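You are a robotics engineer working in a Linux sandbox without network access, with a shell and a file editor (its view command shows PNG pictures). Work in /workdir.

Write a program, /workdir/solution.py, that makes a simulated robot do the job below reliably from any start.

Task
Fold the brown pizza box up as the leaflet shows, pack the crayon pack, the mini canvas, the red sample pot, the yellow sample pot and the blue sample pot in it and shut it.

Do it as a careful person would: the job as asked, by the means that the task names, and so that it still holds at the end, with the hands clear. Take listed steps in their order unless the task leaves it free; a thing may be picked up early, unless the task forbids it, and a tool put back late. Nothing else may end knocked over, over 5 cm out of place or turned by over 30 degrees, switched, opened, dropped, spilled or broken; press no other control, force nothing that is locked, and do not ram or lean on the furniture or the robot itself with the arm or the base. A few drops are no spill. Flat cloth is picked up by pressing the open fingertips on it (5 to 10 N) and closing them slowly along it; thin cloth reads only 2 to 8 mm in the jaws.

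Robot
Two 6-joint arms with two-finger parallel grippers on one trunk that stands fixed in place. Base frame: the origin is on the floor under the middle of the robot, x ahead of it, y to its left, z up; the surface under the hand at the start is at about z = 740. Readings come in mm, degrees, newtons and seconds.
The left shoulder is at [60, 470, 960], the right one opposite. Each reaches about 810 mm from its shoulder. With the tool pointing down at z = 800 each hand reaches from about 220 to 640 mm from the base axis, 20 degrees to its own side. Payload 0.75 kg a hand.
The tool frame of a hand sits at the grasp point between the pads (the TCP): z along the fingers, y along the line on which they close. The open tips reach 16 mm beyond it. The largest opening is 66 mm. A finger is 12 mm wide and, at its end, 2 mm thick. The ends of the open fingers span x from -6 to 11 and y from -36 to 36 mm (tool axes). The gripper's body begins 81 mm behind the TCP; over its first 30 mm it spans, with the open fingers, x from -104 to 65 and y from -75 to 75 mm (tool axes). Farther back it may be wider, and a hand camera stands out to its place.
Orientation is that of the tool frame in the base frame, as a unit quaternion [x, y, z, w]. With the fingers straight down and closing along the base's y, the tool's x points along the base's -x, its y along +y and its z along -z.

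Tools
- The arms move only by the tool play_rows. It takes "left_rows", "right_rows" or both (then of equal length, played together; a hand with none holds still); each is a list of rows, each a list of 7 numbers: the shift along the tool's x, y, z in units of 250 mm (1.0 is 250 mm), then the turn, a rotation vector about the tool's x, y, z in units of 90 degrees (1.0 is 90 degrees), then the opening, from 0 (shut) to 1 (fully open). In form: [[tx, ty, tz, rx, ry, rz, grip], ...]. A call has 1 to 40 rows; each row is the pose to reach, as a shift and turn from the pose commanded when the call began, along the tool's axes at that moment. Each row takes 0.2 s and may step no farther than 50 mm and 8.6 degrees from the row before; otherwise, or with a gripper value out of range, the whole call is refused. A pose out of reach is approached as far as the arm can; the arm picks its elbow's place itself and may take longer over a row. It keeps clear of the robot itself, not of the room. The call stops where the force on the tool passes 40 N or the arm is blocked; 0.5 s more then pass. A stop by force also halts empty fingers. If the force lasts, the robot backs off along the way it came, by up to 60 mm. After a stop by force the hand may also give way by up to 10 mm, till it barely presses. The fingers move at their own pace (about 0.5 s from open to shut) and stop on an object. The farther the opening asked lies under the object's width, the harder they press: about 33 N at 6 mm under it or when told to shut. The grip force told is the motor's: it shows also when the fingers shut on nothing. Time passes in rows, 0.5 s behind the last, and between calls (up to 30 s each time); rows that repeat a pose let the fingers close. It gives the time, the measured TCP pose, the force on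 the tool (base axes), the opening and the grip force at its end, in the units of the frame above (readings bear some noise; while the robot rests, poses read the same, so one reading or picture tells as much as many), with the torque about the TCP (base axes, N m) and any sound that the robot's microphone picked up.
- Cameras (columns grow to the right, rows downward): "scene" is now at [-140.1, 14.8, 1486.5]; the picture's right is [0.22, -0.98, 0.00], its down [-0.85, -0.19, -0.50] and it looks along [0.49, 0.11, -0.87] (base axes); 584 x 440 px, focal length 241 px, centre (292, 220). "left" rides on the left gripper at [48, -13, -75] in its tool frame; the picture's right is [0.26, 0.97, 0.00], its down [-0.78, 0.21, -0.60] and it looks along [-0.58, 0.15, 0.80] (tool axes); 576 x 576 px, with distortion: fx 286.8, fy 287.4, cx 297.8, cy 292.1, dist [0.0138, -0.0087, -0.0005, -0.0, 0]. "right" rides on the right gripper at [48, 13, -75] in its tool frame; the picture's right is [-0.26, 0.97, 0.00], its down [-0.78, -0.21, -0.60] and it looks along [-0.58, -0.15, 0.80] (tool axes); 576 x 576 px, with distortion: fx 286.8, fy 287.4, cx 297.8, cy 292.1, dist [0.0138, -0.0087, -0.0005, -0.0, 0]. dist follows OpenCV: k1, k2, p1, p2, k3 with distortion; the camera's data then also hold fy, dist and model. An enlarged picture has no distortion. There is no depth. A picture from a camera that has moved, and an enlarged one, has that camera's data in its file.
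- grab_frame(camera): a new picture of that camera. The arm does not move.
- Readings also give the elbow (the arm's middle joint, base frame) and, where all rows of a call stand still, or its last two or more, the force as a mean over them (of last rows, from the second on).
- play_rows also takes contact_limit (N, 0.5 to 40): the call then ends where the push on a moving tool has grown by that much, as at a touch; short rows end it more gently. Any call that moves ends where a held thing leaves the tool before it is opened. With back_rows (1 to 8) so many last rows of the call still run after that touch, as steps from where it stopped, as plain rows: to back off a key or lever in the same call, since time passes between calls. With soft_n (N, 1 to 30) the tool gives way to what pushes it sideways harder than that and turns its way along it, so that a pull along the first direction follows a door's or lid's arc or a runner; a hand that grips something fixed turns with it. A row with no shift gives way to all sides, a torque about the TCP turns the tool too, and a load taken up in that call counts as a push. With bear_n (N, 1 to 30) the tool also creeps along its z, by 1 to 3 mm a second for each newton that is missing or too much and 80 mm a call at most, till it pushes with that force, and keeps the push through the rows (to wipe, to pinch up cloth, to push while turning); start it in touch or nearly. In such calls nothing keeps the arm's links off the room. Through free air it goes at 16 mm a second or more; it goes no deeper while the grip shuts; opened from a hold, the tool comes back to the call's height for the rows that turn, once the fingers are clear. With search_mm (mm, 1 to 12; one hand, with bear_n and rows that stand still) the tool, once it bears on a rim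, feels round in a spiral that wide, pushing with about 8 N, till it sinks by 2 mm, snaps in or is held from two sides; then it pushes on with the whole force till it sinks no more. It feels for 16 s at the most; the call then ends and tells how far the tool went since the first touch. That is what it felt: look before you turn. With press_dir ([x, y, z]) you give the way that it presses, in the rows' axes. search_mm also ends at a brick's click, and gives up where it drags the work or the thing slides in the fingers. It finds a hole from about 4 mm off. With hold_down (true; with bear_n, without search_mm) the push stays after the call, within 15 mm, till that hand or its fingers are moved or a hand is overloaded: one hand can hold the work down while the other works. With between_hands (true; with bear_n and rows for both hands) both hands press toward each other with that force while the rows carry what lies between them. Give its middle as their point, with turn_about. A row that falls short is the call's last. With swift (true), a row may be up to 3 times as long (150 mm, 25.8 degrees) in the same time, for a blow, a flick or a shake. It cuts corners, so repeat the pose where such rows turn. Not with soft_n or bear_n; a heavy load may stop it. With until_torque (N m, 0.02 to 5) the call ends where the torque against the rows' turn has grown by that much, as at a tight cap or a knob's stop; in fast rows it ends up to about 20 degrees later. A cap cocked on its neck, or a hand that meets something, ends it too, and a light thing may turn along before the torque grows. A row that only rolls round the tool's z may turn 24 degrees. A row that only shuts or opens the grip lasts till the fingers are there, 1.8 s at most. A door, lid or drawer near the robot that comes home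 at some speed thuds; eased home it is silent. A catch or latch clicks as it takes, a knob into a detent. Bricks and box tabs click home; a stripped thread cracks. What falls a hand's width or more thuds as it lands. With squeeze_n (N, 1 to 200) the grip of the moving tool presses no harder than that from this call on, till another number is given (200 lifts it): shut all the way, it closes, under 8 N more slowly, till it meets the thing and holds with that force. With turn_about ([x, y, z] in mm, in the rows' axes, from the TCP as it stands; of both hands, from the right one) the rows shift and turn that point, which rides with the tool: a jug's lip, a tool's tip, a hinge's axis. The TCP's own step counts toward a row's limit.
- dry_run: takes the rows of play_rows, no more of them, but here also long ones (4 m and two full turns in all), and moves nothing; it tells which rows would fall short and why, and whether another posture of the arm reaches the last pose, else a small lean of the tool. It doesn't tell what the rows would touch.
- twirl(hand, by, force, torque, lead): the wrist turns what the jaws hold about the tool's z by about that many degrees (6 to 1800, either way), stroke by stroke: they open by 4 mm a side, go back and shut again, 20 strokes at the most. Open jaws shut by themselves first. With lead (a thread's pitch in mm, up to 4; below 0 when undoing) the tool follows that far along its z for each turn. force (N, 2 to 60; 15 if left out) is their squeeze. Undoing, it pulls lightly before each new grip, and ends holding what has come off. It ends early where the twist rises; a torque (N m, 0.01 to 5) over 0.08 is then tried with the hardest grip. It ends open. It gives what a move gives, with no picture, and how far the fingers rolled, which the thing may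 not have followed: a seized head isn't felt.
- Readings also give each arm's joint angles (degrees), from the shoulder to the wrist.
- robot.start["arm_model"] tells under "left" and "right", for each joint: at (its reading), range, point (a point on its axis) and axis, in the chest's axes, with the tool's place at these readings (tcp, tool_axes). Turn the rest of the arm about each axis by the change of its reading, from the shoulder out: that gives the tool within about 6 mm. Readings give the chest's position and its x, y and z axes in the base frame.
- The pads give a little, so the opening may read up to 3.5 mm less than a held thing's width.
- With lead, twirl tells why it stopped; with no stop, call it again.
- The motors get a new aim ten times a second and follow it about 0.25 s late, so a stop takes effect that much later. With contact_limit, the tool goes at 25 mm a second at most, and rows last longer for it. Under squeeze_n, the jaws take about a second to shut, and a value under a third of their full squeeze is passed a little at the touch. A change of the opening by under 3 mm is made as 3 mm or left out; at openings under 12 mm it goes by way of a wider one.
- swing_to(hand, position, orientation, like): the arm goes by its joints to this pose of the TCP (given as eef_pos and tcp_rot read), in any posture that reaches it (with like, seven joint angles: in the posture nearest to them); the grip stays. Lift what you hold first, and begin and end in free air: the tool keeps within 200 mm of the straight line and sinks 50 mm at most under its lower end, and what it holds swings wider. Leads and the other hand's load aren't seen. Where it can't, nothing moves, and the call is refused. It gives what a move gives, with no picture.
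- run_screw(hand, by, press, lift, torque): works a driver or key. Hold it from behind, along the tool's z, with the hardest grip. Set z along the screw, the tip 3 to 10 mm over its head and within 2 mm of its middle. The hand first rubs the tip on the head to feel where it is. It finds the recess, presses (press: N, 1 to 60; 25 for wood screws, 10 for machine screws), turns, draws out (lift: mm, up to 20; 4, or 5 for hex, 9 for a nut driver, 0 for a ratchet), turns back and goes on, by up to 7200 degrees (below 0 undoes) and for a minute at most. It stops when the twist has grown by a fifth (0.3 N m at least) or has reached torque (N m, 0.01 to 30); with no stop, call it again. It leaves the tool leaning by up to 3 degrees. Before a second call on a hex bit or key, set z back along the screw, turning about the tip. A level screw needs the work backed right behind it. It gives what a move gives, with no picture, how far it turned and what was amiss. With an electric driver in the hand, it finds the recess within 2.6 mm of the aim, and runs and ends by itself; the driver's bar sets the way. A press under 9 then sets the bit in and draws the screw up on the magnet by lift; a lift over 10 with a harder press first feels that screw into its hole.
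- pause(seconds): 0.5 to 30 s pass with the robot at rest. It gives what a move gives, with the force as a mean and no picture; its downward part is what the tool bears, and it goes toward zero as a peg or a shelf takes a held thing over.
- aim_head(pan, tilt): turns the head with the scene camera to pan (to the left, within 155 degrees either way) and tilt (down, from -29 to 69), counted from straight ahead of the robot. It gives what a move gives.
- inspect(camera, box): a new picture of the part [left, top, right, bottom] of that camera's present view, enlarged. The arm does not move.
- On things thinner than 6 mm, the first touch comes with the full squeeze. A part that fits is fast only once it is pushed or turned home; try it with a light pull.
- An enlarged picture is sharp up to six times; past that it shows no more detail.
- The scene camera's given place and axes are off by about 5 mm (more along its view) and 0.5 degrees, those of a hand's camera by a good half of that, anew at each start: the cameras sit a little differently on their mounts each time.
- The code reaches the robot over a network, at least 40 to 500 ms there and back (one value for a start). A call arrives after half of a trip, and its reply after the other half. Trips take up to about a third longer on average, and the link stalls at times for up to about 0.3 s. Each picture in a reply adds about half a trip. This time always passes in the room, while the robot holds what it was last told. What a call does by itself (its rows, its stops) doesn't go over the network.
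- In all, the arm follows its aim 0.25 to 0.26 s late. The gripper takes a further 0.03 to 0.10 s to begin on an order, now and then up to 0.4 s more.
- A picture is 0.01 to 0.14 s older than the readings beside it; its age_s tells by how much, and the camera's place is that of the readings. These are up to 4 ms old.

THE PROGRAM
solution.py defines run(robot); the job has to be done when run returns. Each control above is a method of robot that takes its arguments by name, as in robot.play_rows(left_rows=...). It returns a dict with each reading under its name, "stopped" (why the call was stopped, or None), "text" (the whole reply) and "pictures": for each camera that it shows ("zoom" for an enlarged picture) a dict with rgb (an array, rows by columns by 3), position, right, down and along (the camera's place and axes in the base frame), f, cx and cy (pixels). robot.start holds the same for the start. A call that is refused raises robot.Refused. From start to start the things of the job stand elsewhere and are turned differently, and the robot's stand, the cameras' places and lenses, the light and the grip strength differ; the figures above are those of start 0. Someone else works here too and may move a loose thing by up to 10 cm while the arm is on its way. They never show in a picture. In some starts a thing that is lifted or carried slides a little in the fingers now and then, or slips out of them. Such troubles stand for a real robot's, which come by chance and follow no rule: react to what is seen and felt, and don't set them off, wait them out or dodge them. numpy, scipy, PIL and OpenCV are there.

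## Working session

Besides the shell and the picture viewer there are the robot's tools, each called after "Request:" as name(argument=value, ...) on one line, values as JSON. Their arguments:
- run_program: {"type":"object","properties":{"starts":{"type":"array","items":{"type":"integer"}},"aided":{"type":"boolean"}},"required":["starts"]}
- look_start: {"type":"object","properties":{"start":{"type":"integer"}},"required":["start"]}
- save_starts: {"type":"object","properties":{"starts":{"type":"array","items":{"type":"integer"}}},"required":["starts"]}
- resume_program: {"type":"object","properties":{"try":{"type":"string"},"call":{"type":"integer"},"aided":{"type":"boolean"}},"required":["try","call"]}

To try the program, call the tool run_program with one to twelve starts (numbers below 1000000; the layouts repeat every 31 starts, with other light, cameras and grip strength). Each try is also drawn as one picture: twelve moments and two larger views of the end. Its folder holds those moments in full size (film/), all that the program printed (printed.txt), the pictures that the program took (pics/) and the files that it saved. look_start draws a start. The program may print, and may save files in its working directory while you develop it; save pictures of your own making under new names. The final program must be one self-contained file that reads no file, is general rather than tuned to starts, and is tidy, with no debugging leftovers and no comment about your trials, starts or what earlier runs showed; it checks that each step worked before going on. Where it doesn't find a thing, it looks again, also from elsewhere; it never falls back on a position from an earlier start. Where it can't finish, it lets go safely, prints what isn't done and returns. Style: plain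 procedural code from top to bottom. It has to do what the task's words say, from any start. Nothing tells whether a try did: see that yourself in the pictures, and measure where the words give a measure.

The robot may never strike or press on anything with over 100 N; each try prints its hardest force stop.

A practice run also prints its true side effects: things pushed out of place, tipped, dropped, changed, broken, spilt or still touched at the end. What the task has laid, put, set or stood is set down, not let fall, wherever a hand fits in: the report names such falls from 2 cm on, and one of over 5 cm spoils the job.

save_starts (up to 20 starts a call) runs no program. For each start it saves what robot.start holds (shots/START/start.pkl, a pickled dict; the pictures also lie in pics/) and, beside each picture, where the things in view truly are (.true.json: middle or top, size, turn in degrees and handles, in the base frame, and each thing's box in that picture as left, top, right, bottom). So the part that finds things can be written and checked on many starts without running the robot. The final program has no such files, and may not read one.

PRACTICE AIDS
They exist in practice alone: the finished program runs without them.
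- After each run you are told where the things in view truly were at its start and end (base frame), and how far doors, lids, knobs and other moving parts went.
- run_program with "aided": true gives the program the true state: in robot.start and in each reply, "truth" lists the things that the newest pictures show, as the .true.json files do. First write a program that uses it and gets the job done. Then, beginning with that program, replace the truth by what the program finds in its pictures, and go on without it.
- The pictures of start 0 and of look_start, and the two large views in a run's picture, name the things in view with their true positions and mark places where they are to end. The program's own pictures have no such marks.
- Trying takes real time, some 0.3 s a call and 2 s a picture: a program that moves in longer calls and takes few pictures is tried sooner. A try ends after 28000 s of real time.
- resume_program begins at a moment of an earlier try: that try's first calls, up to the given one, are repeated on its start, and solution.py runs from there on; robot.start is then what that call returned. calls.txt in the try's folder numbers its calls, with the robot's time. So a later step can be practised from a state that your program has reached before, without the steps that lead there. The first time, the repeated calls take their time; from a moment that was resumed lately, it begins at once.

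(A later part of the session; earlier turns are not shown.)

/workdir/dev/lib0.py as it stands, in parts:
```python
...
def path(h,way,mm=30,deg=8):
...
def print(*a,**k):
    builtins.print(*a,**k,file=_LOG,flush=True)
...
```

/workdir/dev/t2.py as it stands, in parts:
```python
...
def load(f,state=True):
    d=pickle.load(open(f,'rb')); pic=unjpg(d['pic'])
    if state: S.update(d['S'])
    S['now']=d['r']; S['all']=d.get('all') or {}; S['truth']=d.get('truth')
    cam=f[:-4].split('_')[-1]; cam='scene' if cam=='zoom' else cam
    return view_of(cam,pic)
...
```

View /workdir/runs/123_start247/film.png

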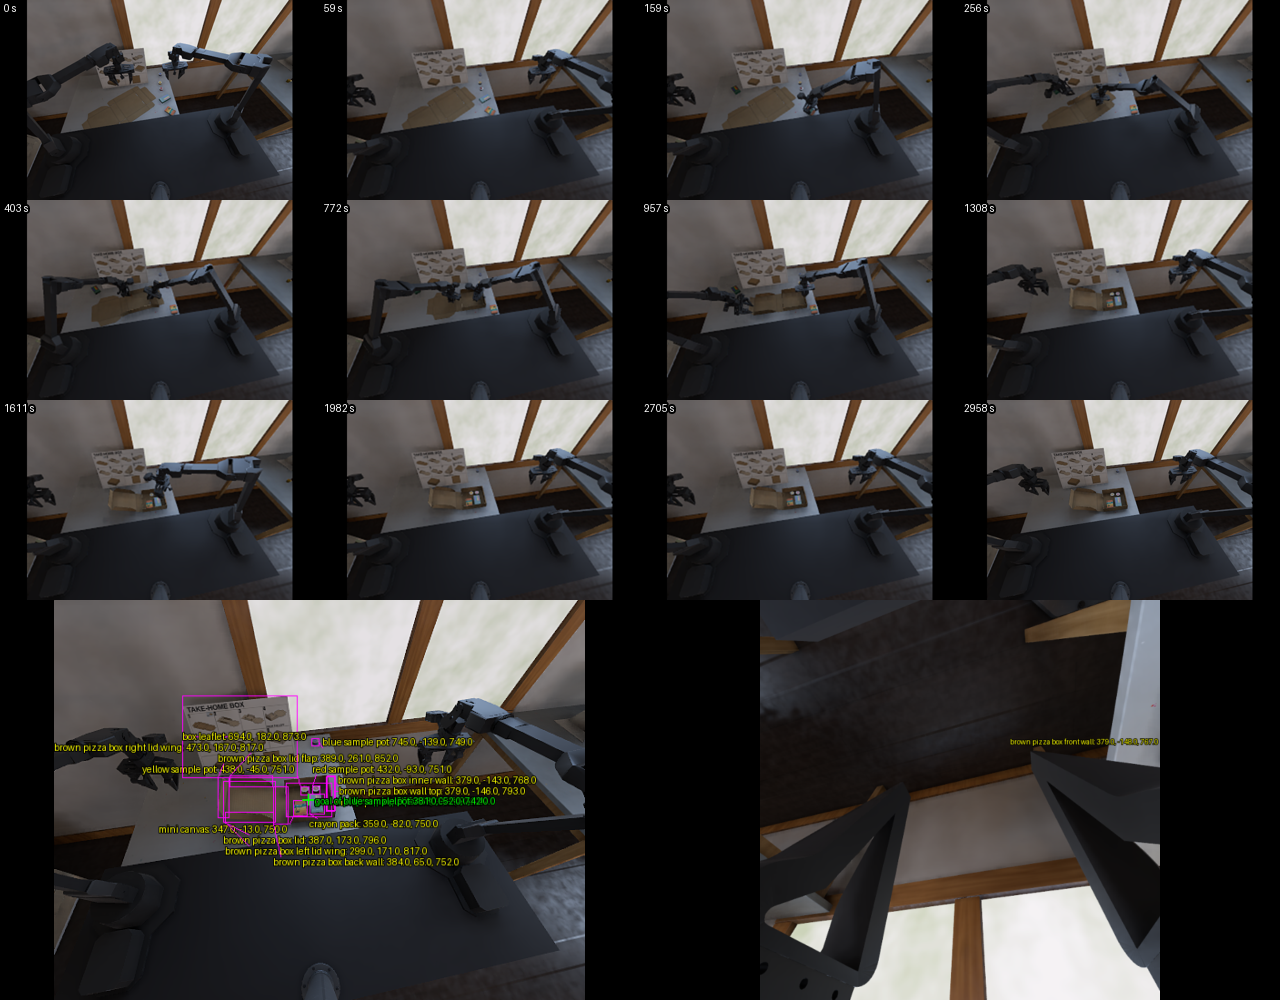

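```bash
cd /workdir && cat src/d_things.py
```

```text
# ---------------------------------------------------------------- the things, the leaflet and the table

GREY, GREEN, CARDBOARD = (0, 0), (-0.35, -0.1), (0.25, -0.35)
RED, ORANGE, YELLOW, BLUE, VIOLET = (0.7, 0.05), (0.45, -0.4), (0.15, -0.7), (-0.25, 0.6), (0.15, 0.55)
STRIPES = [(x - 3.2, x + 3.2, -39, 17, hue) for x, hue in
           zip(np.linspace(-17, 17, 6), (RED, ORANGE, YELLOW, (-0.5, -0.3), BLUE, VIOLET))]
THINGS = {
    'crayon pack': dict(size=(50, 92, 17), look=(50, 92, GREEN, STRIPES)),
    'mini canvas': dict(size=(51, 76, 16), look=(57, 82, GREY, [
        (-25.5, 25.5, -38, 38, (0.55, -0.35)), (-25.5, 25.5, -18, -2, (-0.55, 0)), (-25.5, 25.5, -2, 24, (0.2, -0.55))])),
    'red sample pot': dict(size=(34, 34, 19), look=(30, 30, GREY, [(10.7, RED)])),
    'yellow sample pot': dict(size=(34, 34, 19), look=(30, 30, GREY, [(10.7, YELLOW)])),
    'blue sample pot': dict(size=(34, 34, 19), look=(30, 30, GREY, [(10.7, BLUE)]))}
LEAFLET = dict(size=(180, 420, 265), lean=0.53, drawn_at=45.,
               look=(110, 400, GREY, [(-40, 40, -137, -69, CARDBOARD), (-30, 30, 62, 144, CARDBOARD)]))


def is_round(name):
    return 'pot' in name


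def print_of(look, cell):
    """Hues (log red over green, log blue over green) of a print: a ground with discs and rectangles on it."""
    width, length, ground, patches = look
    x, y = [(np.arange(4 * round(size / cell)) - 2 * round(size / cell) + 0.5) * cell / 4 for size in (width, length)]
    x, y = np.meshgrid(x, y, indexing='ij')
    hues = np.tile(np.float32(ground), x.shape + (1,))
    for *shape, hue in patches:
        hues[np.hypot(x, y) < shape[0] if len(shape) == 1 else (x > shape[0]) & (x < shape[1]) & (y > shape[2]) & (y < shape[3])] = hue
    return cv2.GaussianBlur(cv2.resize(hues, None, fx=0.25, fy=0.25, interpolation=cv2.INTER_AREA), (0, 0), 0.7)


def find_print(view, look, z, middle, within, turns, cell, allowed=None):
    """Where on a level plane the picture is most like a print. Gives the likeness, the place and the turn."""
    if 'hues' not in view:
        logs = np.log(view['rgb'] + 12)
        view['hues'] = np.dstack([logs[..., 0] - logs[..., 1], logs[..., 2] - logs[..., 1]])
    wanted = print_of(look, cell)
    count = int(within / cell)
    xs, ys = [(np.arange(size + 2 * count) - count - (size - 1) / 2) * cell for size in wanted.shape[:2]]
    grid = np.stack(np.meshgrid(xs, ys, [0.], indexing='ij'), -1)[:, :, 0]
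    shifts = np.stack(np.meshgrid(*[np.arange(-count, count + 1) * cell] * 2, [0.], indexing='ij'), -1)[:, :, 0]
    origin, best = vec(middle[0], middle[1], z), (0., vec(*middle[:2]), 0.)
    for yaw in turns:
        pixels = project(view, grid @ rz(yaw).T + origin)
        hues = sample(view['hues'], pixels, 0) if cell > 2.5 else sample(view['hues'], pixels)
        hues[sample(view['hidden'], pixels, 1) > 0] = 0
        score = cv2.matchTemplate(hues, wanted, cv2.TM_CCOEFF_NORMED)
        score *= np.clip(cv2.matchTemplate(hues, wanted, cv2.TM_CCOEFF) / wanted.var((0, 1)).sum() / wanted[..., 0].size / 0.12, 0, 1)
        places = shifts @ rz(yaw).T + origin
        if allowed:
            score *= allowed(places)
        i, j = np.unravel_index(score.argmax(), score.shape)
        if score[i, j] > best[0]:
            best = float(score[i, j]), places[i, j, :2], float(yaw)
    return best


def distance_to(name, place, points):
    """How far level points lie outside a thing that stands at this place."""
    local = (points[..., :2] - place[:2]) @ rz(place[2])[:2, :2]
    half = vec(*THINGS[name]['size'][:2]) / 2
    if is_round(name):
        return norm(local, axis=-1) - half[0]
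    beyond = abs(local) - half
    return norm(np.maximum(beyond, 0), axis=-1) + np.minimum(beyond.max(-1), 0)


def spot(view, name, middle, within, lift=0., others=()):
    """A thing's x, y and turn, or None if it is not seen within that distance of the middle."""
    look, z = THINGS[name]['look'], TABLE + THINGS[name]['size'][2] + lift

    def allowed(places):
        return np.all([distance_to(other, place, places) > 8 for other, place in others], axis=0)
    turns = [0.] if is_round(name) else np.arange(0, 360, 10.)
    score, at, yaw = find_print(view, look, z, middle, within, turns, 2 if is_round(name) else 3, allowed if others else None)
    for step, cell in ((2.5, 1.5), (0.7, 0.6)):
        score, at, yaw = find_print(view, look, z, at, 3 * cell, [0.] if is_round(name) else yaw + step * np.arange(-3, 4), cell)
    log('spot', view['camera'], name, score, at, yaw)
    return vec(*at, yaw) if score > (0.8 if is_round(name) and within > 20 else 0.7) else None


def find_leaflet(view):
    """The middle of the leaflet's foot and its turn, from the two drawings in its bottom row."""
    z = TABLE + LEAFLET['drawn_at']
    score, at, yaw = find_print(view, LEAFLET['look'], z, (650, 200), 330, np.arange(-16, 17, 2.), 4)
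    score, at, yaw = find_print(view, LEAFLET['look'], z, at, 8, yaw + np.arange(-2, 2.1, 0.5), 2)
    log('leaflet', score)
    return vec(*(at - rz(yaw)[:2, 0] * LEAFLET['drawn_at'] * LEAFLET['lean']), yaw + 1.5) if score > 0.6 else None


def find_table(view):
    """The table's near edge (x) and its right and left edges (y), or the limits of what is known of it."""
    def edge(light, seen, positions, default):
        step = np.where(seen[4:] & seen[:-4], np.log((light[4:] + 5) / (light[:-4] + 5)), np.nan)
        step = vec(*[np.nanpercentile(row, 65) if np.isfinite(row).sum() > 20 else 0 for row in step])
        return positions[2:-2][step.argmax()] if step.max() > 0.3 else default
    card, xs, ends = np.concatenate(card_shapes(S['box'])), np.arange(250, 520, 2.), []
    for way, default in ((-1, card[:, 1].min() - 150), (1, card[:, 1].max())):
        ys = S['box']['y'] + way * np.arange(650, 100, -2.)
        light, seen = from_above(view, view['light'], xs, ys)
        ends.append(edge(light.T, seen.T, ys, default))
    xs, ys = np.arange(150, S['box']['x'], 2.), np.arange(ends[0] + 10, ends[1] - 10, 4.)
    light, seen = from_above(view, view['light'], xs, ys)
    near = max(edge(light, seen, xs, 0.), xs[(seen.mean(1) > 0.4).argmax()] - 8)
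    return (min(near, card[:, 0].min()), *ends)
```

```bash
cd /workdir && grep -n "^def " src/f_look.py src/h_carry.py && awk '/^def (look_for|refresh_things|search|loose_things|is_packed|find_thing)/,/^$/' src/f_look.py src/h_carry.py | head -5; sed -n '/^def loose_things/,$p' src/f_look.py | head -120
```

```text
src/f_look.py:5:def find_blank():
src/f_look.py:19:def find_room():
src/f_look.py:30:def viewpoints(hand):
src/f_look.py:50:def match_from_hand(view):
src/f_look.py:60:def adjust(views):
src/f_look.py:85:def calibrate():
src/f_look.py:116:def observe(*loose, hand=None):
src/f_look.py:134:def lookouts():
src/f_look.py:143:def seek(names):
src/h_carry.py:11:def hold_of(yaw, tilt, along=0., roll=0.):
src/h_carry.py:17:def grasp_pose(place, hold, height=0., gap=None):
src/h_carry.py:22:def headroom(place):
src/h_carry.py:27:def room_at(hand, place, hold, height, gap, clearance):
src/h_carry.py:40:def best_hold(hand, place, holds, height, gap, clearance, least=5.):
src/h_carry.py:51:def styles_of(name):
src/h_carry.py:58:def hold_on(hand, name, place, style, play_room, clearance, least=4.):
src/h_carry.py:63:def can_grip(name, place, plainly=False):
src/h_carry.py:69:def plan_carry(name, start, places):
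src/h_carry.py:83:def outline_of(name, place):
src/h_carry.py:88:def fingers_at(name, place):
src/h_carry.py:94:def gap_to_others(name, place):
src/h_carry.py:99:def is_packed(name):
src/h_carry.py:103:def loose_things():
src/h_carry.py:107:def refresh_things():
src/h_carry.py:122:def look_again(hand, name):
src/h_carry.py:139:def lower(hand, place, hold, floor, over):
src/h_carry.py:146:def release(hand, name, place, hold):
src/h_carry.py:153:def carry(name, places, floor=0., over=25.):
src/h_carry.py:203:def on_table(points, margin):
src/h_carry.py:210:def table_grid():
src/h_carry.py:214:def free_places(name, hand, room):
src/h_carry.py:229:def midway_places(name, hand, onward):
src/h_carry.py:239:def bring(name, places, floor=0., over=25.):
src/h_carry.py:245:def poking_hold(way, yaw, tilt, roll):
src/h_carry.py:254:def push_path(hand, start, end, top, clearance, least):
src/h_carry.py:267:def push_plans(name):
src/h_carry.py:284:def push_out(name):
src/h_carry.py:303:def move_aside(name, *rooms):
src/h_carry.py:310:def places_in_box(name):
def is_packed(name):
    return name in S['things'] and 'inner' in S['box'] and abs(in_box(outline_of(name, S['things'][name]))[:, :2]).max() < 82

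def loose_things():
    return [name for name in THINGS if name in S['things'] and not is_packed(name)]
```

```bash
cd /workdir && sed -n '130,175p' src/f_look.py; sed -n '99,138p;203,213p' src/h_carry.py; grep -n "def enlarge" -A22 src/c_see.py; python3 - <<'EOF'
import json,glob,os,numpy as np
from PIL import Image, ImageDraw
f='runs/123_start247/pics'
num=lambda p:int(os.path.basename(p).split('_')[0])
z=sorted(glob.glob(f+'/*_zoom.png'),key=num)
out=[]
for p in z:
    j=json.load(open(p[:-4]+'.json'))
    if not out and p==z[0]: print(j)
    P=np.array([745,-139,759.])-j['position']; d=P@j['along']; u=j['cx']+j['f']*(P@j['right'])/d; v=j['cy']+j['f']*(P@j['down'])/d
    im=Image.open(p)
    if 0<u<im.width and 0<v<im.height: out.append((p,u,v,j['f']))
print(len(z),len(out),[(num(p),int(f)) for p,_,_,f in out][:50])
sel=out[:21]+out[-3:]
S=Image.new('RGB',(8*200,3*200))
for k,(p,u,v,ff) in enumerate(sel):
    r=ff*0.075
    S.paste(Image.open(p).convert('RGB').crop((int(u-r),int(v-r),int(u+r),int(v+r))).resize((200,200)),(k%8*200,k//8*200)); ImageDraw.Draw(S).text((k%8*200+3,k//8*200+3),str(num(p)),fill='yellow')
S.save('pics/a.png')
EOF
```

```text
            hand = None
    raise GiveUp('the box is not to be made out')


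def lookouts():
    """Poses from which the hands' cameras look over the table, part by part."""
    for hand, ys in (('right', (-220, -20)), ('left', (180, 400))):
        for y in ys:
            for x in (330, 450):
                ahead = unit((vec(x, y, 0) - shoulder(hand)) * [1, 1, 0])
                yield hand, vec(x, y, TABLE + 210) - S['random'].uniform(60, 130) * ahead, frame(-UP, np.cross(UP, ahead))


def seek(names):
    """Find things with the scene camera, and what it does not show with the hands' cameras."""
    def look_in(view, middle, within):
        for name in names:
            if name not in S['things']:
                place = spot(view, name, middle, within, 0, list(S['things'].items()))
                if place is not None:
                    S['things'][name] = place
        return all(name in S['things'] for name in names)
    if not names:
        return
    for name in names:
        S['things'].pop(name, None)
    for y in S['table'][1] + vec(230, 650):
        if look_in(enlarge([vec(470, y, TABLE)], 250), (470, y), 270):
            return
    for hand, p, R in lookouts():
        park(HANDS[hand == 'left'])
        lift_off(hand)
        travel(hand, p, R, 66)
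        if look_in(grab(hand), p - 90 * R[:, 0], 230):
            return
def is_packed(name):
    return name in S['things'] and 'inner' in S['box'] and abs(in_box(outline_of(name, S['things'][name]))[:, :2]).max() < 82


def loose_things():
    return [name for name in THINGS if name in S['things'] and not is_packed(name)]


def refresh_things():
    """Bring the places of the things on the table up to date, as far as the scene camera shows them."""
    seek([name for name in THINGS if name not in S['things']])
    names = loose_things()
    if names:
        view = enlarge([vec(*S['things'][name][:2], TABLE) for name in names], 130)
        for name in names:
            others = [pair for pair in S['things'].items() if pair[0] != name]
            for within in (20, 130):
                place = spot(view, name, S['things'][name], within, 0, others)
                if place is not None:
                    S['things'][name] = place
                    break


def look_again(hand, name):
    """Look at a thing from the hand over it. Gives how far it is from where it was thought to be."""
    before = S['things'][name]
    view, others = grab(hand), [pair for pair in S['things'].items() if pair[0] != name]
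    for within in (20, 130):
        place = spot(view, name, before, within, CARD * is_packed(name), others)
        if place is not None:
            S['things'][name] = place
            break
    else:
        seek([name])
        return 99.
    turned = 0 if is_round(name) else wrap(2 * (place[2] - before[2])) / 2
    S['things'][name][2] = before[2] + turned
    return max(norm(place[:2] - before[:2]), abs(turned))


def on_table(points, margin):
    near, right, left = S['table']
    low, high = points.min(0) - margin, points.max(0) + margin
    return (near < low[0] and high[0] < S['leaflet'][0] + LEAFLET['size'][0] and right < low[1] and high[1] < left
            and off_leaflet(points).min() > margin)


def table_grid():
    return block(np.arange(250, 700, 12), np.arange(S['table'][1] + 26, S['table'][2] - 25, 12), (TABLE,))


356:def enlarge(points, margin=25.):
357-    """An enlarged picture from the scene camera that shows these points."""
358-    whole = S['whole']
359-    locate(whole, S['offset'], S['mount'])
360-    pixels = project(whole, (np.asarray(points)[:, None] + block((-margin, margin), (-margin, margin), (0,))).reshape(-1, 3))
361-    size = vec(*whole['light'].shape[::-1])
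362-    span = size * np.clip((np.ptp(pixels, axis=0) / size).max(), 1 / 6, 1)
363-    low = np.clip((pixels.min(0) + pixels.max(0) - span) / 2, 0, size - span)
364-    reply = call('inspect', camera='scene', box=[int(round(a)) for a in (*low, *(low + span))])
365-    return view_of('scene', reply['pictures']['zoom'])
366-
367-
368-def fit_box(views, box, spreads, reaches, among=None):
369-    """Fit the box's figures named in spreads. Gives the box, the share of its outline found and how sure the fit is."""
370-    names = list(spreads)
371-    prior = vec(*[box.get(n, 0.) for n in names])
372-
373-    def residuals(x):
374-        points = rim_in_place(dict(box, **dict(zip(names, x))))[0]
375-        return np.concatenate([misfit(view, points, match) for view, match in zip(views, matches)])
376-    x = prior
377-    for reach in reaches:
378-        box = dict(box, **dict(zip(names, x)))
{'position': [-133.2, -12.9, 1490.1], 'right': [-0.1714, -0.9852, 0.0], 'down': [-0.8124, 0.1413, -0.5657], 'along': [0.5574, -0.097, -0.8246], 'f': 751.4, 'cx': 580.9, 'cy': 116.4, 'age_s': 0.033}
296 27 [(5, 380), (54, 388), (56, 746), (139, 540), (161, 542), (191, 542), (220, 540), (241, 542), (261, 542), (289, 542), (310, 542), (350, 542), (385, 542), (403, 542), (430, 542), (456, 542), (478, 542), (508, 542), (510, 542), (524, 767), (526, 767), (545, 1370), (547, 1370), (563, 1422), (565, 1422), (586, 1422), (588, 1422)]
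```

View /workdir/pics/a.png

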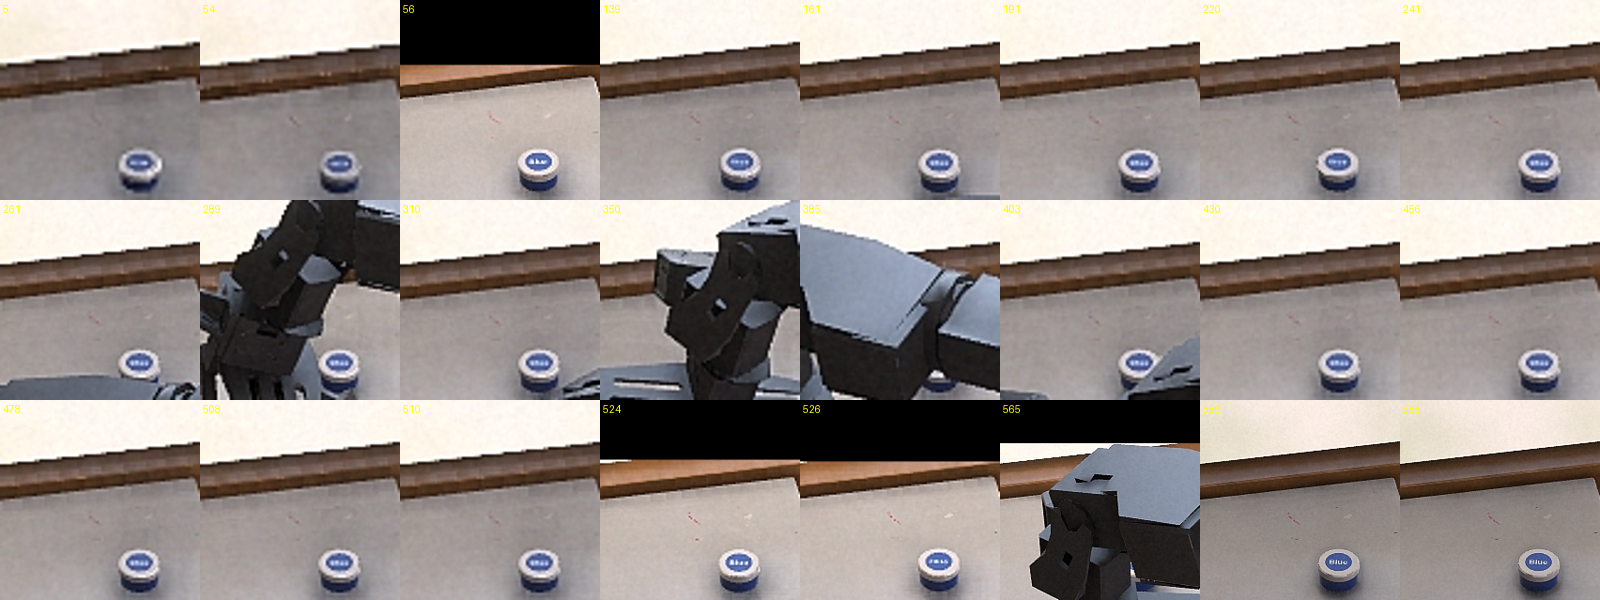

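```bash
cd /workdir && sed -n '586,625p' runs/123_start247/calls.txt | awk '{printf "%s %s %s; ", $1,$2,$4}'; python3 - <<'EOF'
import json,glob,os,numpy as np
from PIL import Image, ImageDraw
f='runs/123_start247/pics'
num=lambda p:int(os.path.basename(p).split('_')[0])
z=[p for p in sorted(glob.glob(f+'/*.png'),key=num) if 588<num(p)<632][:10]
S=Image.new('RGB',(5*340,2*340))
for k,p in enumerate(z):
    im=Image.open(p).convert('RGB'); j=json.load(open(p[:-4]+'.json')); print(os.path.basename(p), j['position'])
    im.thumbnail((340,340)); S.paste(im,(k%5*340,k//5*340)); ImageDraw.Draw(S).text((k%5*340+3,k//5*340+3),os.path.basename(p),fill='yellow')
S.save('pics/a.png')
EOF
sed -n '1,81p;139,201p' src/h_carry.py
```

```text
586 1228.4 play_rows; 587 1231.0 play_rows; 588 1231.1 grab_frame; 589 1233.3 play_rows; 590 1233.5 grab_frame; 591 1235.9 play_rows; 592 1236.0 grab_frame; 593 1238.2 play_rows; 594 1238.3 grab_frame; 595 1241.6 play_rows; 596 1244.4 play_rows; 597 1244.5 grab_frame; 598 1246.7 play_rows; 599 1246.8 grab_frame; 600 1249.4 play_rows; 601 1249.5 grab_frame; 602 1251.7 play_rows; 603 1251.8 grab_frame; 604 1252.2 inspect; 605 1252.6 inspect; 606 1253.0 inspect; 607 1255.2 play_rows; 608 1257.9 play_rows; 609 1258.0 grab_frame; 610 1260.2 play_rows; 611 1260.3 grab_frame; 612 1262.7 play_rows; 613 1262.8 grab_frame; 614 1265.1 play_rows; 615 1265.2 grab_frame; 616 1268.7 play_rows; 617 1271.8 play_rows; 618 1272.0 grab_frame; 619 1274.2 play_rows; 620 1274.3 grab_frame; 621 1277.1 play_rows; 622 1277.3 grab_frame; 623 1279.5 play_rows; 624 1279.6 grab_frame; 625 1279.8 inspect; 590_right.png [604.6, -195.7, 830.1]
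595_zoom.png [-133.2, -12.9, 1490.1]
596_zoom.png [-133.2, -12.9, 1490.1]
597_zoom.png [-133.2, -12.9, 1490.1]
600_right.png [202.6, -324.3, 1027.6]
603_right.png [318.8, -293.1, 1026.7]
605_right.png [230.9, -169.7, 1028.9]
607_right.png [332.7, -142.9, 1027.6]
610_left.png [247.0, 247.2, 1022.6]
612_left.png [307.0, 266.1, 1025.8]


# ---------------------------------------------------------------- handling the things

SPOTS = {'crayon pack': (-27, -36), 'mini canvas': (-34, 38),
         'red sample pot': (52, -42), 'yellow sample pot': (54, 8), 'blue sample pot': (30, 50)}
TILTS = (0, 12, 24, 34, 42, 48)
ALL_ROUND = np.arange(0, 360, 15)


def hold_of(yaw, tilt, along=0., roll=0.):
    """A way to hold a thing: the tool's axes and, as a fourth column, the TCP's place from the middle of the thing's foot."""
    R = ry(roll) @ frame(-UP, U) @ ry(-tilt)
    return rz(yaw) @ np.c_[R, vec(0, along, 10 + abs(roll) / 4) - R @ vec(3, 0, 11)]


def grasp_pose(place, hold, height=0., gap=None):
    """The pose whose pads are about a thing at this place, or so much higher."""
    return vec(place[0], place[1], TABLE + height) + hold[:, 3], hold[:, :3], gap


def headroom(place):
    """How far above a place the hand comes and goes."""
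    return 65 if abs(in_box(vec(*place[:2], TABLE))).max() < 91 else 42


def room_at(hand, place, hold, height, gap, clearance):
    """How clear the hand is there and above it; below zero where it cannot go."""
    least = 15.
    for rise in (0, 22, headroom(place)):
        p, R, _ = grasp_pose(place, hold, height + rise)
        q = inverse(hand, p, R)
        if reach_left(hand, p, R) < 0 or joint_room(q) < 4 or q[4] < 8:
            return -1.
        points = arm_points(hand, q, gap)
        least = min(least, clearance(points, 15), points[2 * len(FINGER_SKIN):, 2].min() - TABLE)
    return least


def best_hold(hand, place, holds, height, gap, clearance, least=5.):
    """The hold that has the most room at a place, or None."""
    best = -np.inf, None
    for hold in holds:
        room = room_at(hand, place, hold, height, gap, clearance)
        if room >= least:
            merit = room - 0.03 * abs(inverse(hand, *grasp_pose(place, hold, height)[:2])[5])
            best = max(best, (merit, hold), key=lambda pair: pair[0])
    return best[1]


def styles_of(name):
    """The hand's tilts, its shifts along a thing and its rolls, the plainest first."""
    end = THINGS[name]['size'][1] / 2 - 16
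    rolls, alongs = ((0,), (0,)) if is_round(name) else ((0, -10, 10), (0, -end, end))
    return [(tilt, along, roll) for roll in rolls for along in alongs for tilt in TILTS if not roll or tilt < 20]


def hold_on(hand, name, place, style, play_room, clearance, least=4.):
    holds = [hold_of(yaw, *style) for yaw in (ALL_ROUND if is_round(name) else (place[2], place[2] + 180))]
    return best_hold(hand, place, holds, 0, THINGS[name]['size'][0] + play_room, clearance, least)


def can_grip(name, place, plainly=False):
    clearances = {hand: clearance_for(hand, name) for hand in HANDS[::-1]}
    styles = styles_of(name)[:4 if plainly else None]
    return any(hold_on(hand, name, place, style, 13, clearances[hand]) is not None for hand in clearances for style in styles)


def plan_carry(name, start, places):
    """The hand, its holds for taking and for setting down, and the first of the places that it can serve."""
    for styles in (styles_of(name)[:len(TILTS)], styles_of(name)[len(TILTS):]):
        for hand in HANDS[::-1] if styles else ():
            clearance = clearance_for(hand, name)
            takes = [(style, hold_on(hand, name, start, style, 13, clearance)) for style in styles]
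            takes = [(style, take) for style, take in takes if take is not None]
            for place in itertools.islice(places(hand), 40) if takes else ():
                for style, take in takes:
                    put = hold_on(hand, name, place, style, 8, clearance, 3)
                    if put is not None:
                        return hand, take, put, place

def lower(hand, place, hold, floor, over):
    travel(hand, *grasp_pose(place, hold, over))
    move(hand, grasp_pose(place, hold, floor + 15), step=12)
    move(hand, grasp_pose(place, hold, floor - 0.5) + (-UP,), step=5)
    st(hand, 'put')


def release(hand, name, place, hold):
    S['load'], S['things'][name] = None, vec(*place)
    move(hand, aim(hand) + (THINGS[name]['size'][0] + 8,))
    move(hand, grasp_pose(place, hold, 25), step=10, rest=False)
    move(hand, grasp_pose(place, hold, headroom(place)))


def carry(name, places, floor=0., over=25.):
    """Take a thing and set it down at the first of the places that can be served. Gives False if none can."""
    width = THINGS[name]['size'][0]
    for hand in HANDS:
        lift_off(hand)
    for _ in range(4):
        plan = plan_carry(name, S['things'][name], places)
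        if plan is None:
            return False
        hand, take, put, place = plan
        before = S['things'][name]
        park(HANDS[hand == 'left'])
        travel(hand, *grasp_pose(before, take, headroom(before), 66))
        if look_again(hand, name) < 8:
            break
        if name not in S['things']:
            return True
    else:
        raise Hitch('the %s is not where it is looked for' % name)
    here = S['things'][name]
    take = rz(here[2] - before[2]) @ take
    move(hand, grasp_pose(here, take, 25, width + 13))
    steer(hand, grasp_pose(here, take, 0, width + 13) + (np.zeros(3),), 4)
    height = pose(hand)[0][2] - grasp_pose(here, take)[0][2]
    if height < 5:
        move(hand, grasp_pose(here, take, 0, 0), squeeze_n=12)
    log('take', name, hand, 'height', height, 'width', opening(hand), 'tilt', np.degrees(np.arccos(-take[2, 2])), 'off', norm((take[:, 3] + take[:, :3] @ vec(3, 0, 11))[:2]), 'to', place)
    if abs(opening(hand) - width) > 5:
        del S['things'][name]
        raise Hitch('the %s is not in the fingers' % name)
    S['stowed'].discard(name)
    p, R = pose(hand)
    rise = 65 if is_packed(name) else 25
    S['load'] = (thing_points(name, S['things'].pop(name)) - p) @ R
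    try:
        move(hand, grasp_pose(here, take, rise), step=10)
        lower(hand, place, put, floor + height, over)
    except Hitch:
        if abs(opening(hand) - width) < 5:
            lower(hand, here, take, height, rise)
            release(hand, name, here, take)
        raise
    if abs(opening(hand) - width) > 5:
        raise Hitch('the %s has slipped from the fingers' % name)
    release(hand, name, place, put)
    S['stowed'].add(name)
    look_again(hand, name)
    return True
```

View /workdir/pics/a.png

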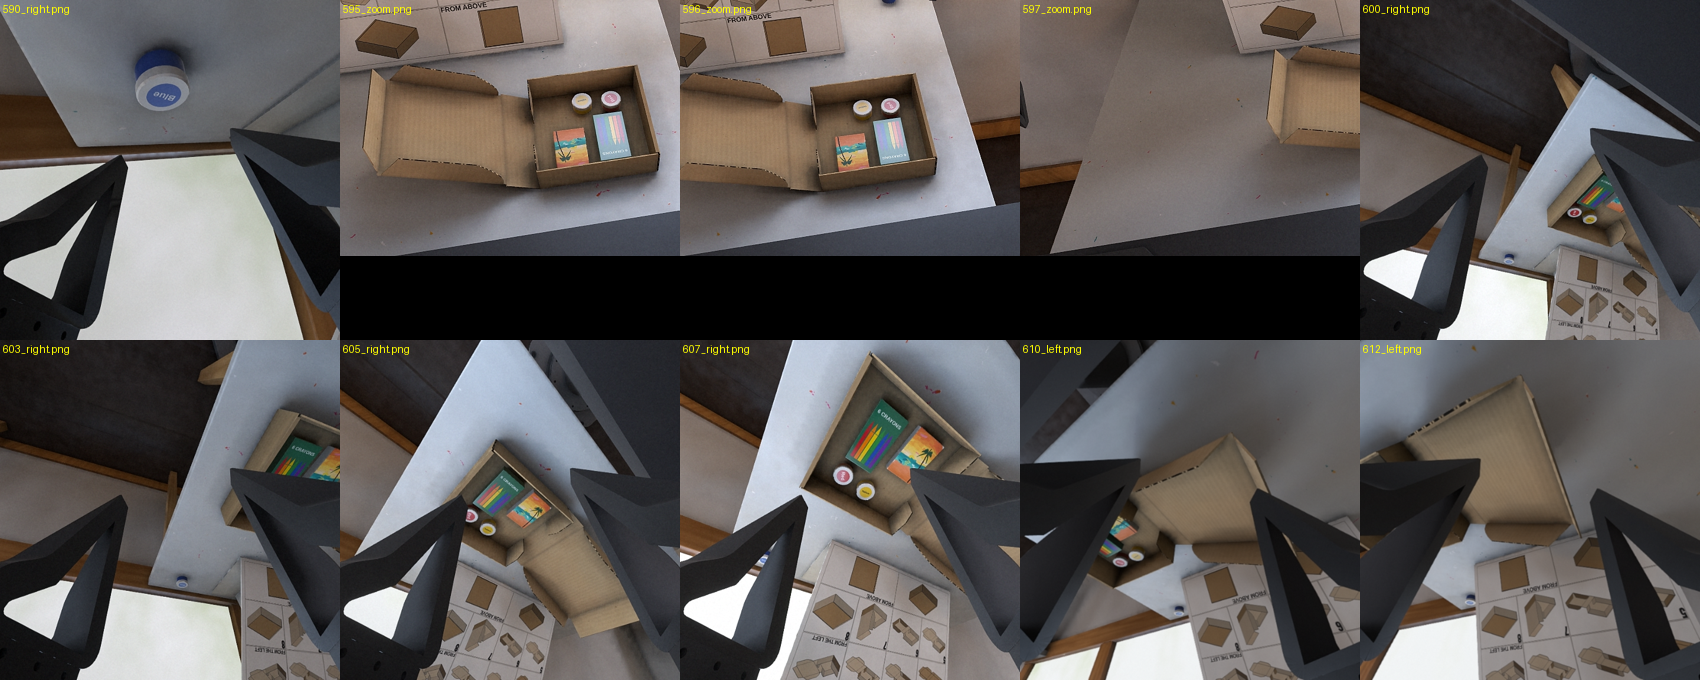

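```bash
cd /workdir && sed -n '570,588p' runs/123_start247/calls.txt | awk '{printf "%s %s %s; ", $1,$2,$4}'; echo; ls runs/123_start247/pics | grep -E "^(58[0-9]|59[0-9]|60[0-3])_.*png" | tr '\n' ' '; python3 - <<'EOF'
import json,numpy as np
from PIL import Image
j=json.load(open('runs/123_start247/pics/590_right.json')); print(j)
u,v=162*576/340,92*576/340
d=np.array(j['along'])+np.array(j['right'])*(u-j['cx'])/j['f']+np.array(j['down'])*(v-j['cy'])/j['f']
print(np.array(j['position'])+d*(759-j['position'][2])/d[2])
EOF
sed -n '245,310p' src/h_carry.py; grep -n "def reach_left" -A12 src/*.py | cut -d- -f3-
```

```text
570 1208.3 play_rows; 571 1208.4 grab_frame; 572 1210.6 play_rows; 573 1210.7 grab_frame; 574 1214.3 play_rows; 575 1217.2 play_rows; 576 1217.3 grab_frame; 577 1219.6 play_rows; 578 1219.7 grab_frame; 579 1222.5 play_rows; 580 1222.7 grab_frame; 581 1224.9 play_rows; 582 1225.0 grab_frame; 583 1225.4 inspect; 584 1225.8 inspect; 585 1226.1 inspect; 586 1228.4 play_rows; 587 1231.0 play_rows; 588 1231.1 grab_frame; 
580_right.png 581_zoom.png 582_zoom.png 585_right.png 586_zoom.png 587_zoom.png 588_zoom.png 590_right.png 595_zoom.png 596_zoom.png 597_zoom.png 600_right.png 603_right.png {'position': [604.6, -195.7, 830.1], 'right': [-0.3098, 0.935, 0.1729], 'down': [0.2698, -0.0878, 0.9589], 'along': [0.9117, 0.3437, -0.2251], 'f': 286.8, 'cx': 297.8, 'cy': 292.1, 'fy': 287.4, 'dist': [0.0138, -0.0087, -0.0005, -0.0, 0], 'model': 'radial', 'age_s': 0.025}
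[ 687.37443208 -164.04651282  759.        ]
def poking_hold(way, yaw, tilt, roll):
    """A hold for the shut fingers that brings their foremost low point, along a way, to a place."""
    hold = hold_of(yaw, tilt, 0, roll)
    points = hand_points(hold[:, 3], hold[:, :3], 0)
    sink = points[:, 2].min() - 5
    hold[:, 3] -= sink * UP + (points[points[:, 2] < sink + 16] @ way).max() * way
    return hold


def push_path(hand, start, end, top, clearance, least):
    """Places, holds and heights that take the shut fingers from one place to another, on a top or else just over the table."""
    places, way = np.linspace(start, end, 6), unit(end - start) * (not top)
    height = top - 7 if top else 0
    leans = [(tilt, last, 0) for tilt in TILTS for last in ((tilt,) if top else (tilt, tilt / 2))] + [(0, 0, -22), (0, 0, 22)]
    for tilt, last, roll in leans:
        for yaw in sorted(ALL_ROUND, key=lambda yaw: abs(wrap(yaw - heading(start - shoulder(hand)) - 90))):
            path = ((at, poking_hold(way, yaw, angle, roll), height) for at, angle in zip(places, np.linspace(tilt, last, 6)))
            path = list(itertools.takewhile(lambda point: room_at(hand, *point, 0, clearance) > least, path))
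            if len(path) == 6:
                return path


def push_plans(name):
    """Ways to slide a thing to where it can be gripped, by its top or, every other time, rather by its side: the hand,
    its path, its push and where the thing will then be."""
    here, size = S['things'][name], THINGS[name]['size']
    manners = np.roll([(0, 6), (7, 4), (3, 1)], -(S['pushes'][name] % 2), 0)
    angles = range(0, 360, 45 if is_round(name) else 90)
    for plainly, (gap, least), length, angle in itertools.product((True, False), manners, (25, 45, 70, 100, 130), angles):
        way = rz(here[2] + angle) @ U
        goal, start = here + length * way, here - (size[angle % 180 > 0] / 2 + gap) * way * bool(gap)
        for hand in HANDS[::-1] if on_table(outline_of(name, goal), -8) and can_grip(name, goal - 8 * way, plainly) else ():
            clearance = clearance_for(hand, name)
            if all(clearance(thing_points(name, at)) > 4 for at in np.linspace(here, goal + 5 * way, 6)[1:]):
                path = push_path(hand, start, start + (gap + length) * way, 0 if gap else size[2], clearance, least)
                if path:
                    yield hand, path, 2 * way - 6 * UP * (not gap), goal


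def push_out(name):
    """Slide a thing that cannot be gripped where it is to where it can. Gives False if there is no way."""
    for hand, path, push, goal in push_plans(name):
        log('push', name, hand, S['things'][name], goal, push, path[0][0], path[0][1][:, 2], path[-1][1][:, 2])
        (start, first, height), (end, last, _) = path[0], path[-1]
        park(HANDS[hand == 'left'])
        travel(hand, *grasp_pose(start, first, height + headroom(start), 0))
        move(hand, grasp_pose(start, first, 22), step=8, squeeze_n=200)
        move(hand, grasp_pose(*path[0]) + (push * UP,), step=5)
        move(hand, *[grasp_pose(*point) + (push,) for point in path[1:]], step=5)
        S['things'][name] = goal
        S['pushes'][name] += 1
        move(hand, grasp_pose(end - 2 * push * [1, 1, 0], last, height + 8), grasp_pose(end, last, height + headroom(end)), step=10)
        park(hand)
        refresh_things()
        return True
    return False


def move_aside(name, *rooms):
    """Take a thing to a place that is free by the first of the rooms that has one."""
    if not can_grip(name, S['things'][name]):
        return push_out(name)
    return any(bring(name, lambda hand: free_places(name, hand, room)) for room in rooms)


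def places_in_box(name):
src/a_base.py:146:def reach_left(hand, p, R, push=0.):
    """How much farther the wrist could be from the shoulder at this pose, while the hand presses down with a push."""
    wrist = p - HAND * R[:, 2] - shoulder(hand)
    return (norm(UPPER_ARM) + FOREARM) * cos(max(11.4, 10.5 + 0.16 * push - wrist[2] / 10)) - norm(wrist)


def friction_band(hand, q):
    """Middle and half width of the lead that the command needs over each joint to move it."""
    points, axes, p, R = chain(hand, q)
    lever = -np.cross(p - 120 * R[:, 2] - points, UP)
    lever = (lever * axes).sum(1) / 300
    middle = vec(0, -0.13 - 0.90 * lever[1], -0.2 * lever[2], -2.4 * lever[3], -0.07 - 1.2 * lever[4], 0)
    return middle, vec(0.18, 0.62 + 0.34 * abs(lever[1]), 0.42, 0.2, 0.27, 0.2)
```

```bash
cd /workdir && sed -n '540,570p' runs/123_start247/calls.txt | awk '{printf "%s %s %s; ", $1,$2,$4}'; echo; grep -h "take .*pot" runs/121_*/log.txt runs/099_*/log.txt | awk '{print $(NF-11), $(NF-9), $(NF-7)}' | sort -k3,3n | awk '$3>30' | tr '\n' ';'; sed -n 1,12p src/h_carry.py >/dev/null; grep -n "FINGER_SKIN" -m2 -A6 src/e_clear.py | head -30
```

```text
540 1169.0 play_rows; 541 1169.1 inspect; 542 1169.5 inspect; 543 1170.0 inspect; 544 1172.4 play_rows; 545 1176.1 play_rows; 546 1176.2 grab_frame; 547 1178.4 play_rows; 548 1178.5 grab_frame; 549 1181.0 play_rows; 550 1181.1 grab_frame; 551 1183.4 play_rows; 552 1183.5 grab_frame; 553 1186.8 play_rows; 554 1189.8 play_rows; 555 1189.9 grab_frame; 556 1192.2 play_rows; 557 1192.3 grab_frame; 558 1194.8 play_rows; 559 1194.9 grab_frame; 560 1197.1 play_rows; 561 1197.2 grab_frame; 562 1197.5 inspect; 563 1198.0 inspect; 564 1198.3 inspect; 565 1200.7 play_rows; 566 1203.4 play_rows; 567 1203.5 grab_frame; 568 1205.7 play_rows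; 569 1205.8 grab_frame; 570 1208.3 play_rows; 
height width tilt;height width tilt;height width tilt;height width tilt;height width tilt;height width tilt;height width tilt;height width tilt;height width tilt;height width tilt;height width tilt;height width tilt;height width tilt;height width tilt;height width tilt;height width tilt;height width tilt;height width tilt;height width tilt;height width tilt;height width tilt;height width tilt;height width tilt;height width tilt;height width tilt;height width tilt;height width tilt;height width tilt;height width tilt;height width tilt;height width tilt;height width tilt;height width tilt;height width tilt;height width tilt;height width tilt;height width tilt;height width tilt;height width tilt;height width tilt;height width tilt;height width tilt;height width tilt;height width tilt;height width tilt;height width tilt;height width tilt;height width tilt;height width tilt;height width tilt;height width tilt;height width tilt;height width tilt;height width tilt;height width tilt;height width tilt;height width tilt;height width tilt;height width tilt;height width tilt;height width tilt;height width tilt;height width tilt;height width tilt;height width tilt;height width tilt;height width tilt;height width tilt;height width tilt;height width tilt;height width tilt;height width tilt;height width tilt;height width tilt;height width tilt;height width tilt;height width tilt;height width tilt;height width tilt;height width tilt;height width tilt;height width tilt;height width tilt;height width tilt;height width tilt;height width tilt;height width tilt;height width tilt;height width tilt;height width tilt;height width tilt;height width tilt;height width tilt;height width tilt;height width tilt;height width tilt;26:FINGER_SKIN = skin(FINGER,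 7)
27-THING_SKIN = {name: skin(solid_of(name), 5) for name in THINGS}
28-PANEL_SKIN = {name: np.r_[RIMS[name][0], skin(np.c_[panel[3], np.zeros(len(panel[3]))], 12)] for name, panel in PANELS.items()}
29-
30-
31-def hand_points(p, R, width):
32:    finger = FINGER_SKIN + [0, width / 2, 0]
33-    return np.r_[finger, finger * [1, -1, 1], BODY_SKIN] @ R.T + p
34-
35-
36-def arm_points(hand, q, width):
37-    points, _, p, R = chain(hand, q)
38-    forearm = np.linspace(points[2], points[3], 9)[:, None] + 42 * np.r_[np.eye(3), -np.eye(3)]
```

```bash
cd /workdir && sed -n '528,540p' runs/123_start247/calls.txt | awk '{printf "%s %s %s; ", $1,$2,$4}'; echo; grep -h "take .*pot" runs/121_*/log.txt runs/099_*/log.txt | sed -E 's/.*height (\S+) width (\S+) tilt (\S+).*/\3 \1 \2/' | sort -n | awk '$1>30' | tr '\n' ';'; cat > solution.py <<'EOF'
def run(robot):
    r = robot.start
    print(r['right_eef_pos'], r['right_tcp_rot'], r['right_grip_width'], r['right_ft_force'])
    p = robot.inspect(camera='scene', box=[265, 115, 363, 189])
    print([(t['name'], t['centre']) for t in p.get('truth', []) if 'blue' in t['name']])
EOF
```

```text
528 1147.2 inspect; 529 1150.1 play_rows; 530 1153.0 play_rows; 531 1153.2 grab_frame; 532 1153.5 inspect; 533 1153.8 inspect; 534 1154.2 inspect; 535 1158.2 play_rows; 536 1158.3 grab_frame; 537 1160.3 play_rows; 538 1162.4 play_rows; 539 1166.4 play_rows; 540 1169.0 play_rows; 
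34.0 -0.57 32.8;34.0 -0.6 32.6;34.0 -2.4 32.6;34.0 0.07 32.7;34.0 0.73 32.8;34.0 0.92 33.0;34.0 1.34 32.7;34.0 1.59 33.2;34.0 2.3 32.6;42.0 -0.11 32.8;42.0 -0.33 32.8;
```

Request:
resume_program(try="123_start247", call=536, aided=true)

```text
start 247: the program ran to its end; ended at 1159 s after 1 calls; force stops 0; side effects: none; picture: runs/124_start247/film.png
truly, at the start (base frame, mm): brown pizza box middle [385.0, 145.0, 741.0], turned 29.0 degrees; crayon pack middle [385.0, -145.0, 748.0], turned 25.0 degrees; brown pizza box inside top [384.0, 146.0, 742.0], turned 29.0 degrees; mini canvas middle [258.0, -162.0, 748.0], turned -46.0 degrees; red sample pot middle [496.0, -133.0, 749.0], turned 71.0 degrees; yellow sample pot middle [570.0, -135.0, 749.0], turned 129.0 degrees; blue sample pot middle [687.0, -158.0, 749.0], turned -102.0 degrees; brown pizza box left side middle [282.0, 87.0, 741.0], turned to 0.0 degrees (shut 90.0, open 0.0); brown pizza box left front ear middle [342.0, -19.0, 741.0], turned to -0.0 degrees (shut 90.0, open 0.0); brown pizza box back wall middle [326.0, 250.0, 741.0], turned to -0.0 degrees (shut 90.0, open 0.0); brown pizza box left back ear middle [224.0, 192.0, 741.0], turned to 0.0 degrees (shut 90.0, open 0.0); brown pizza box front wall middle [444.0, 39.0, 741.0], turned to -0.0 degrees (shut 90.0, open 0.0); brown pizza box inner wall middle [471.0, -10.0, 741.0], turned to -0.0 degrees (shut 90.0, open 0.0); brown pizza box wall top middle [457.0, 14.0, 741.0], turned to -0.0 degrees (shut 90.0, open 0.0); brown pizza box right side middle [487.0, 202.0, 741.0], turned to 0.0 degrees (shut 90.0, open 0.0); brown pizza box right back ear middle [428.0, 306.0, 741.0], turned to 0.0 degrees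 (shut 90.0, open 0.0)
truly, at the end (base frame, mm): brown pizza box middle [388.0, -50.0, 741.0], turned 0.0 degrees; crayon pack middle [366.0, -82.0, 750.0], turned 90.0 degrees; brown pizza box inside top [388.0, -49.0, 742.0], turned 0.0 degrees; mini canvas middle [353.0, -13.0, 750.0], turned 89.0 degrees; red sample pot middle [440.0, -93.0, 751.0], turned 26.0 degrees; yellow sample pot middle [444.0, -43.0, 751.0], turned 99.0 degrees; blue sample pot middle [687.0, -158.0, 749.0], turned -102.0 degrees; brown pizza box right side middle [479.0, -50.0, 767.0], turned to 89.5 degrees (shut 90.0, open 0.0); brown pizza box right front ear middle [450.0, -143.0, 767.0], turned to 89.6 degrees (shut 90.0, open 0.0); brown pizza box wall top middle [388.0, -143.0, 793.0], turned to 90.6 degrees (shut 90.0, open 0.0); brown pizza box front wall middle [388.0, -145.0, 767.0], turned to 89.5 degrees (shut 90.0, open 0.0); brown pizza box inner wall middle [388.0, -140.0, 767.0], turned to 88.6 degrees (shut 90.0, open 0.0); brown pizza box right back ear middle [451.0, 42.0, 767.0], turned to 89.4 degrees (shut 90.0, open 0.0); brown pizza box lid flap middle [388.0, 259.0, 862.0], turned to 59.5 degrees (shut 90.0, open 0.0); box leaflet middle [694.0, 182.0, 873.0], turned -90.0 degrees; brown pizza box left front ear middle [326.0, -143.0, 767.0], turned to 89.6 degrees (shut 90.0, open 0.0)
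truly, parts that move: brown pizza box left side turns from 90 (shut) to 0 (open) degrees: 0 at the start, 0 to 151.2 on the way, 89.7 at the end; brown pizza box left front ear turns from 90 (shut) to 0 (open) degrees: -0 at the start, -31.9 to 154.6 on the way, 89.6 at the end; brown pizza box back wall turns from 90 (shut) to 0 (open) degrees: -0 at the start, -0.2 to 26.5 on the way, 26.5 at the end; brown pizza box left back ear turns from 90 (shut) to 0 (open) degrees: 0 at the start, -31.8 to 154.4 on the way, 89 at the end; brown pizza box front wall turns from 90 (shut) to 0 (open) degrees: -0 at the start, -0 to 90.6 on the way, 89.5 at the end; brown pizza box inner wall turns from 90 (shut) to 0 (open) degrees: -0 at the start, -0 to 108.1 on the way, 88.6 at the end; brown pizza box wall top turns from 90 (shut) to 0 (open) degrees: -0 at the start, -0 to 102.1 on the way, 90.6 at the end; brown pizza box right side turns from 90 (shut) to 0 (open) degrees: 0 at the start, 0 to 150.5 on the way, 89.5 at the end
[684.5, -163.6, 805.6] [-0.239, 0.905, 0.092, 0.34] 66.0 [-3.0, -1.0, -0.2]
[('blue sample pot', [687.0, -158.0, 749.0])]
```

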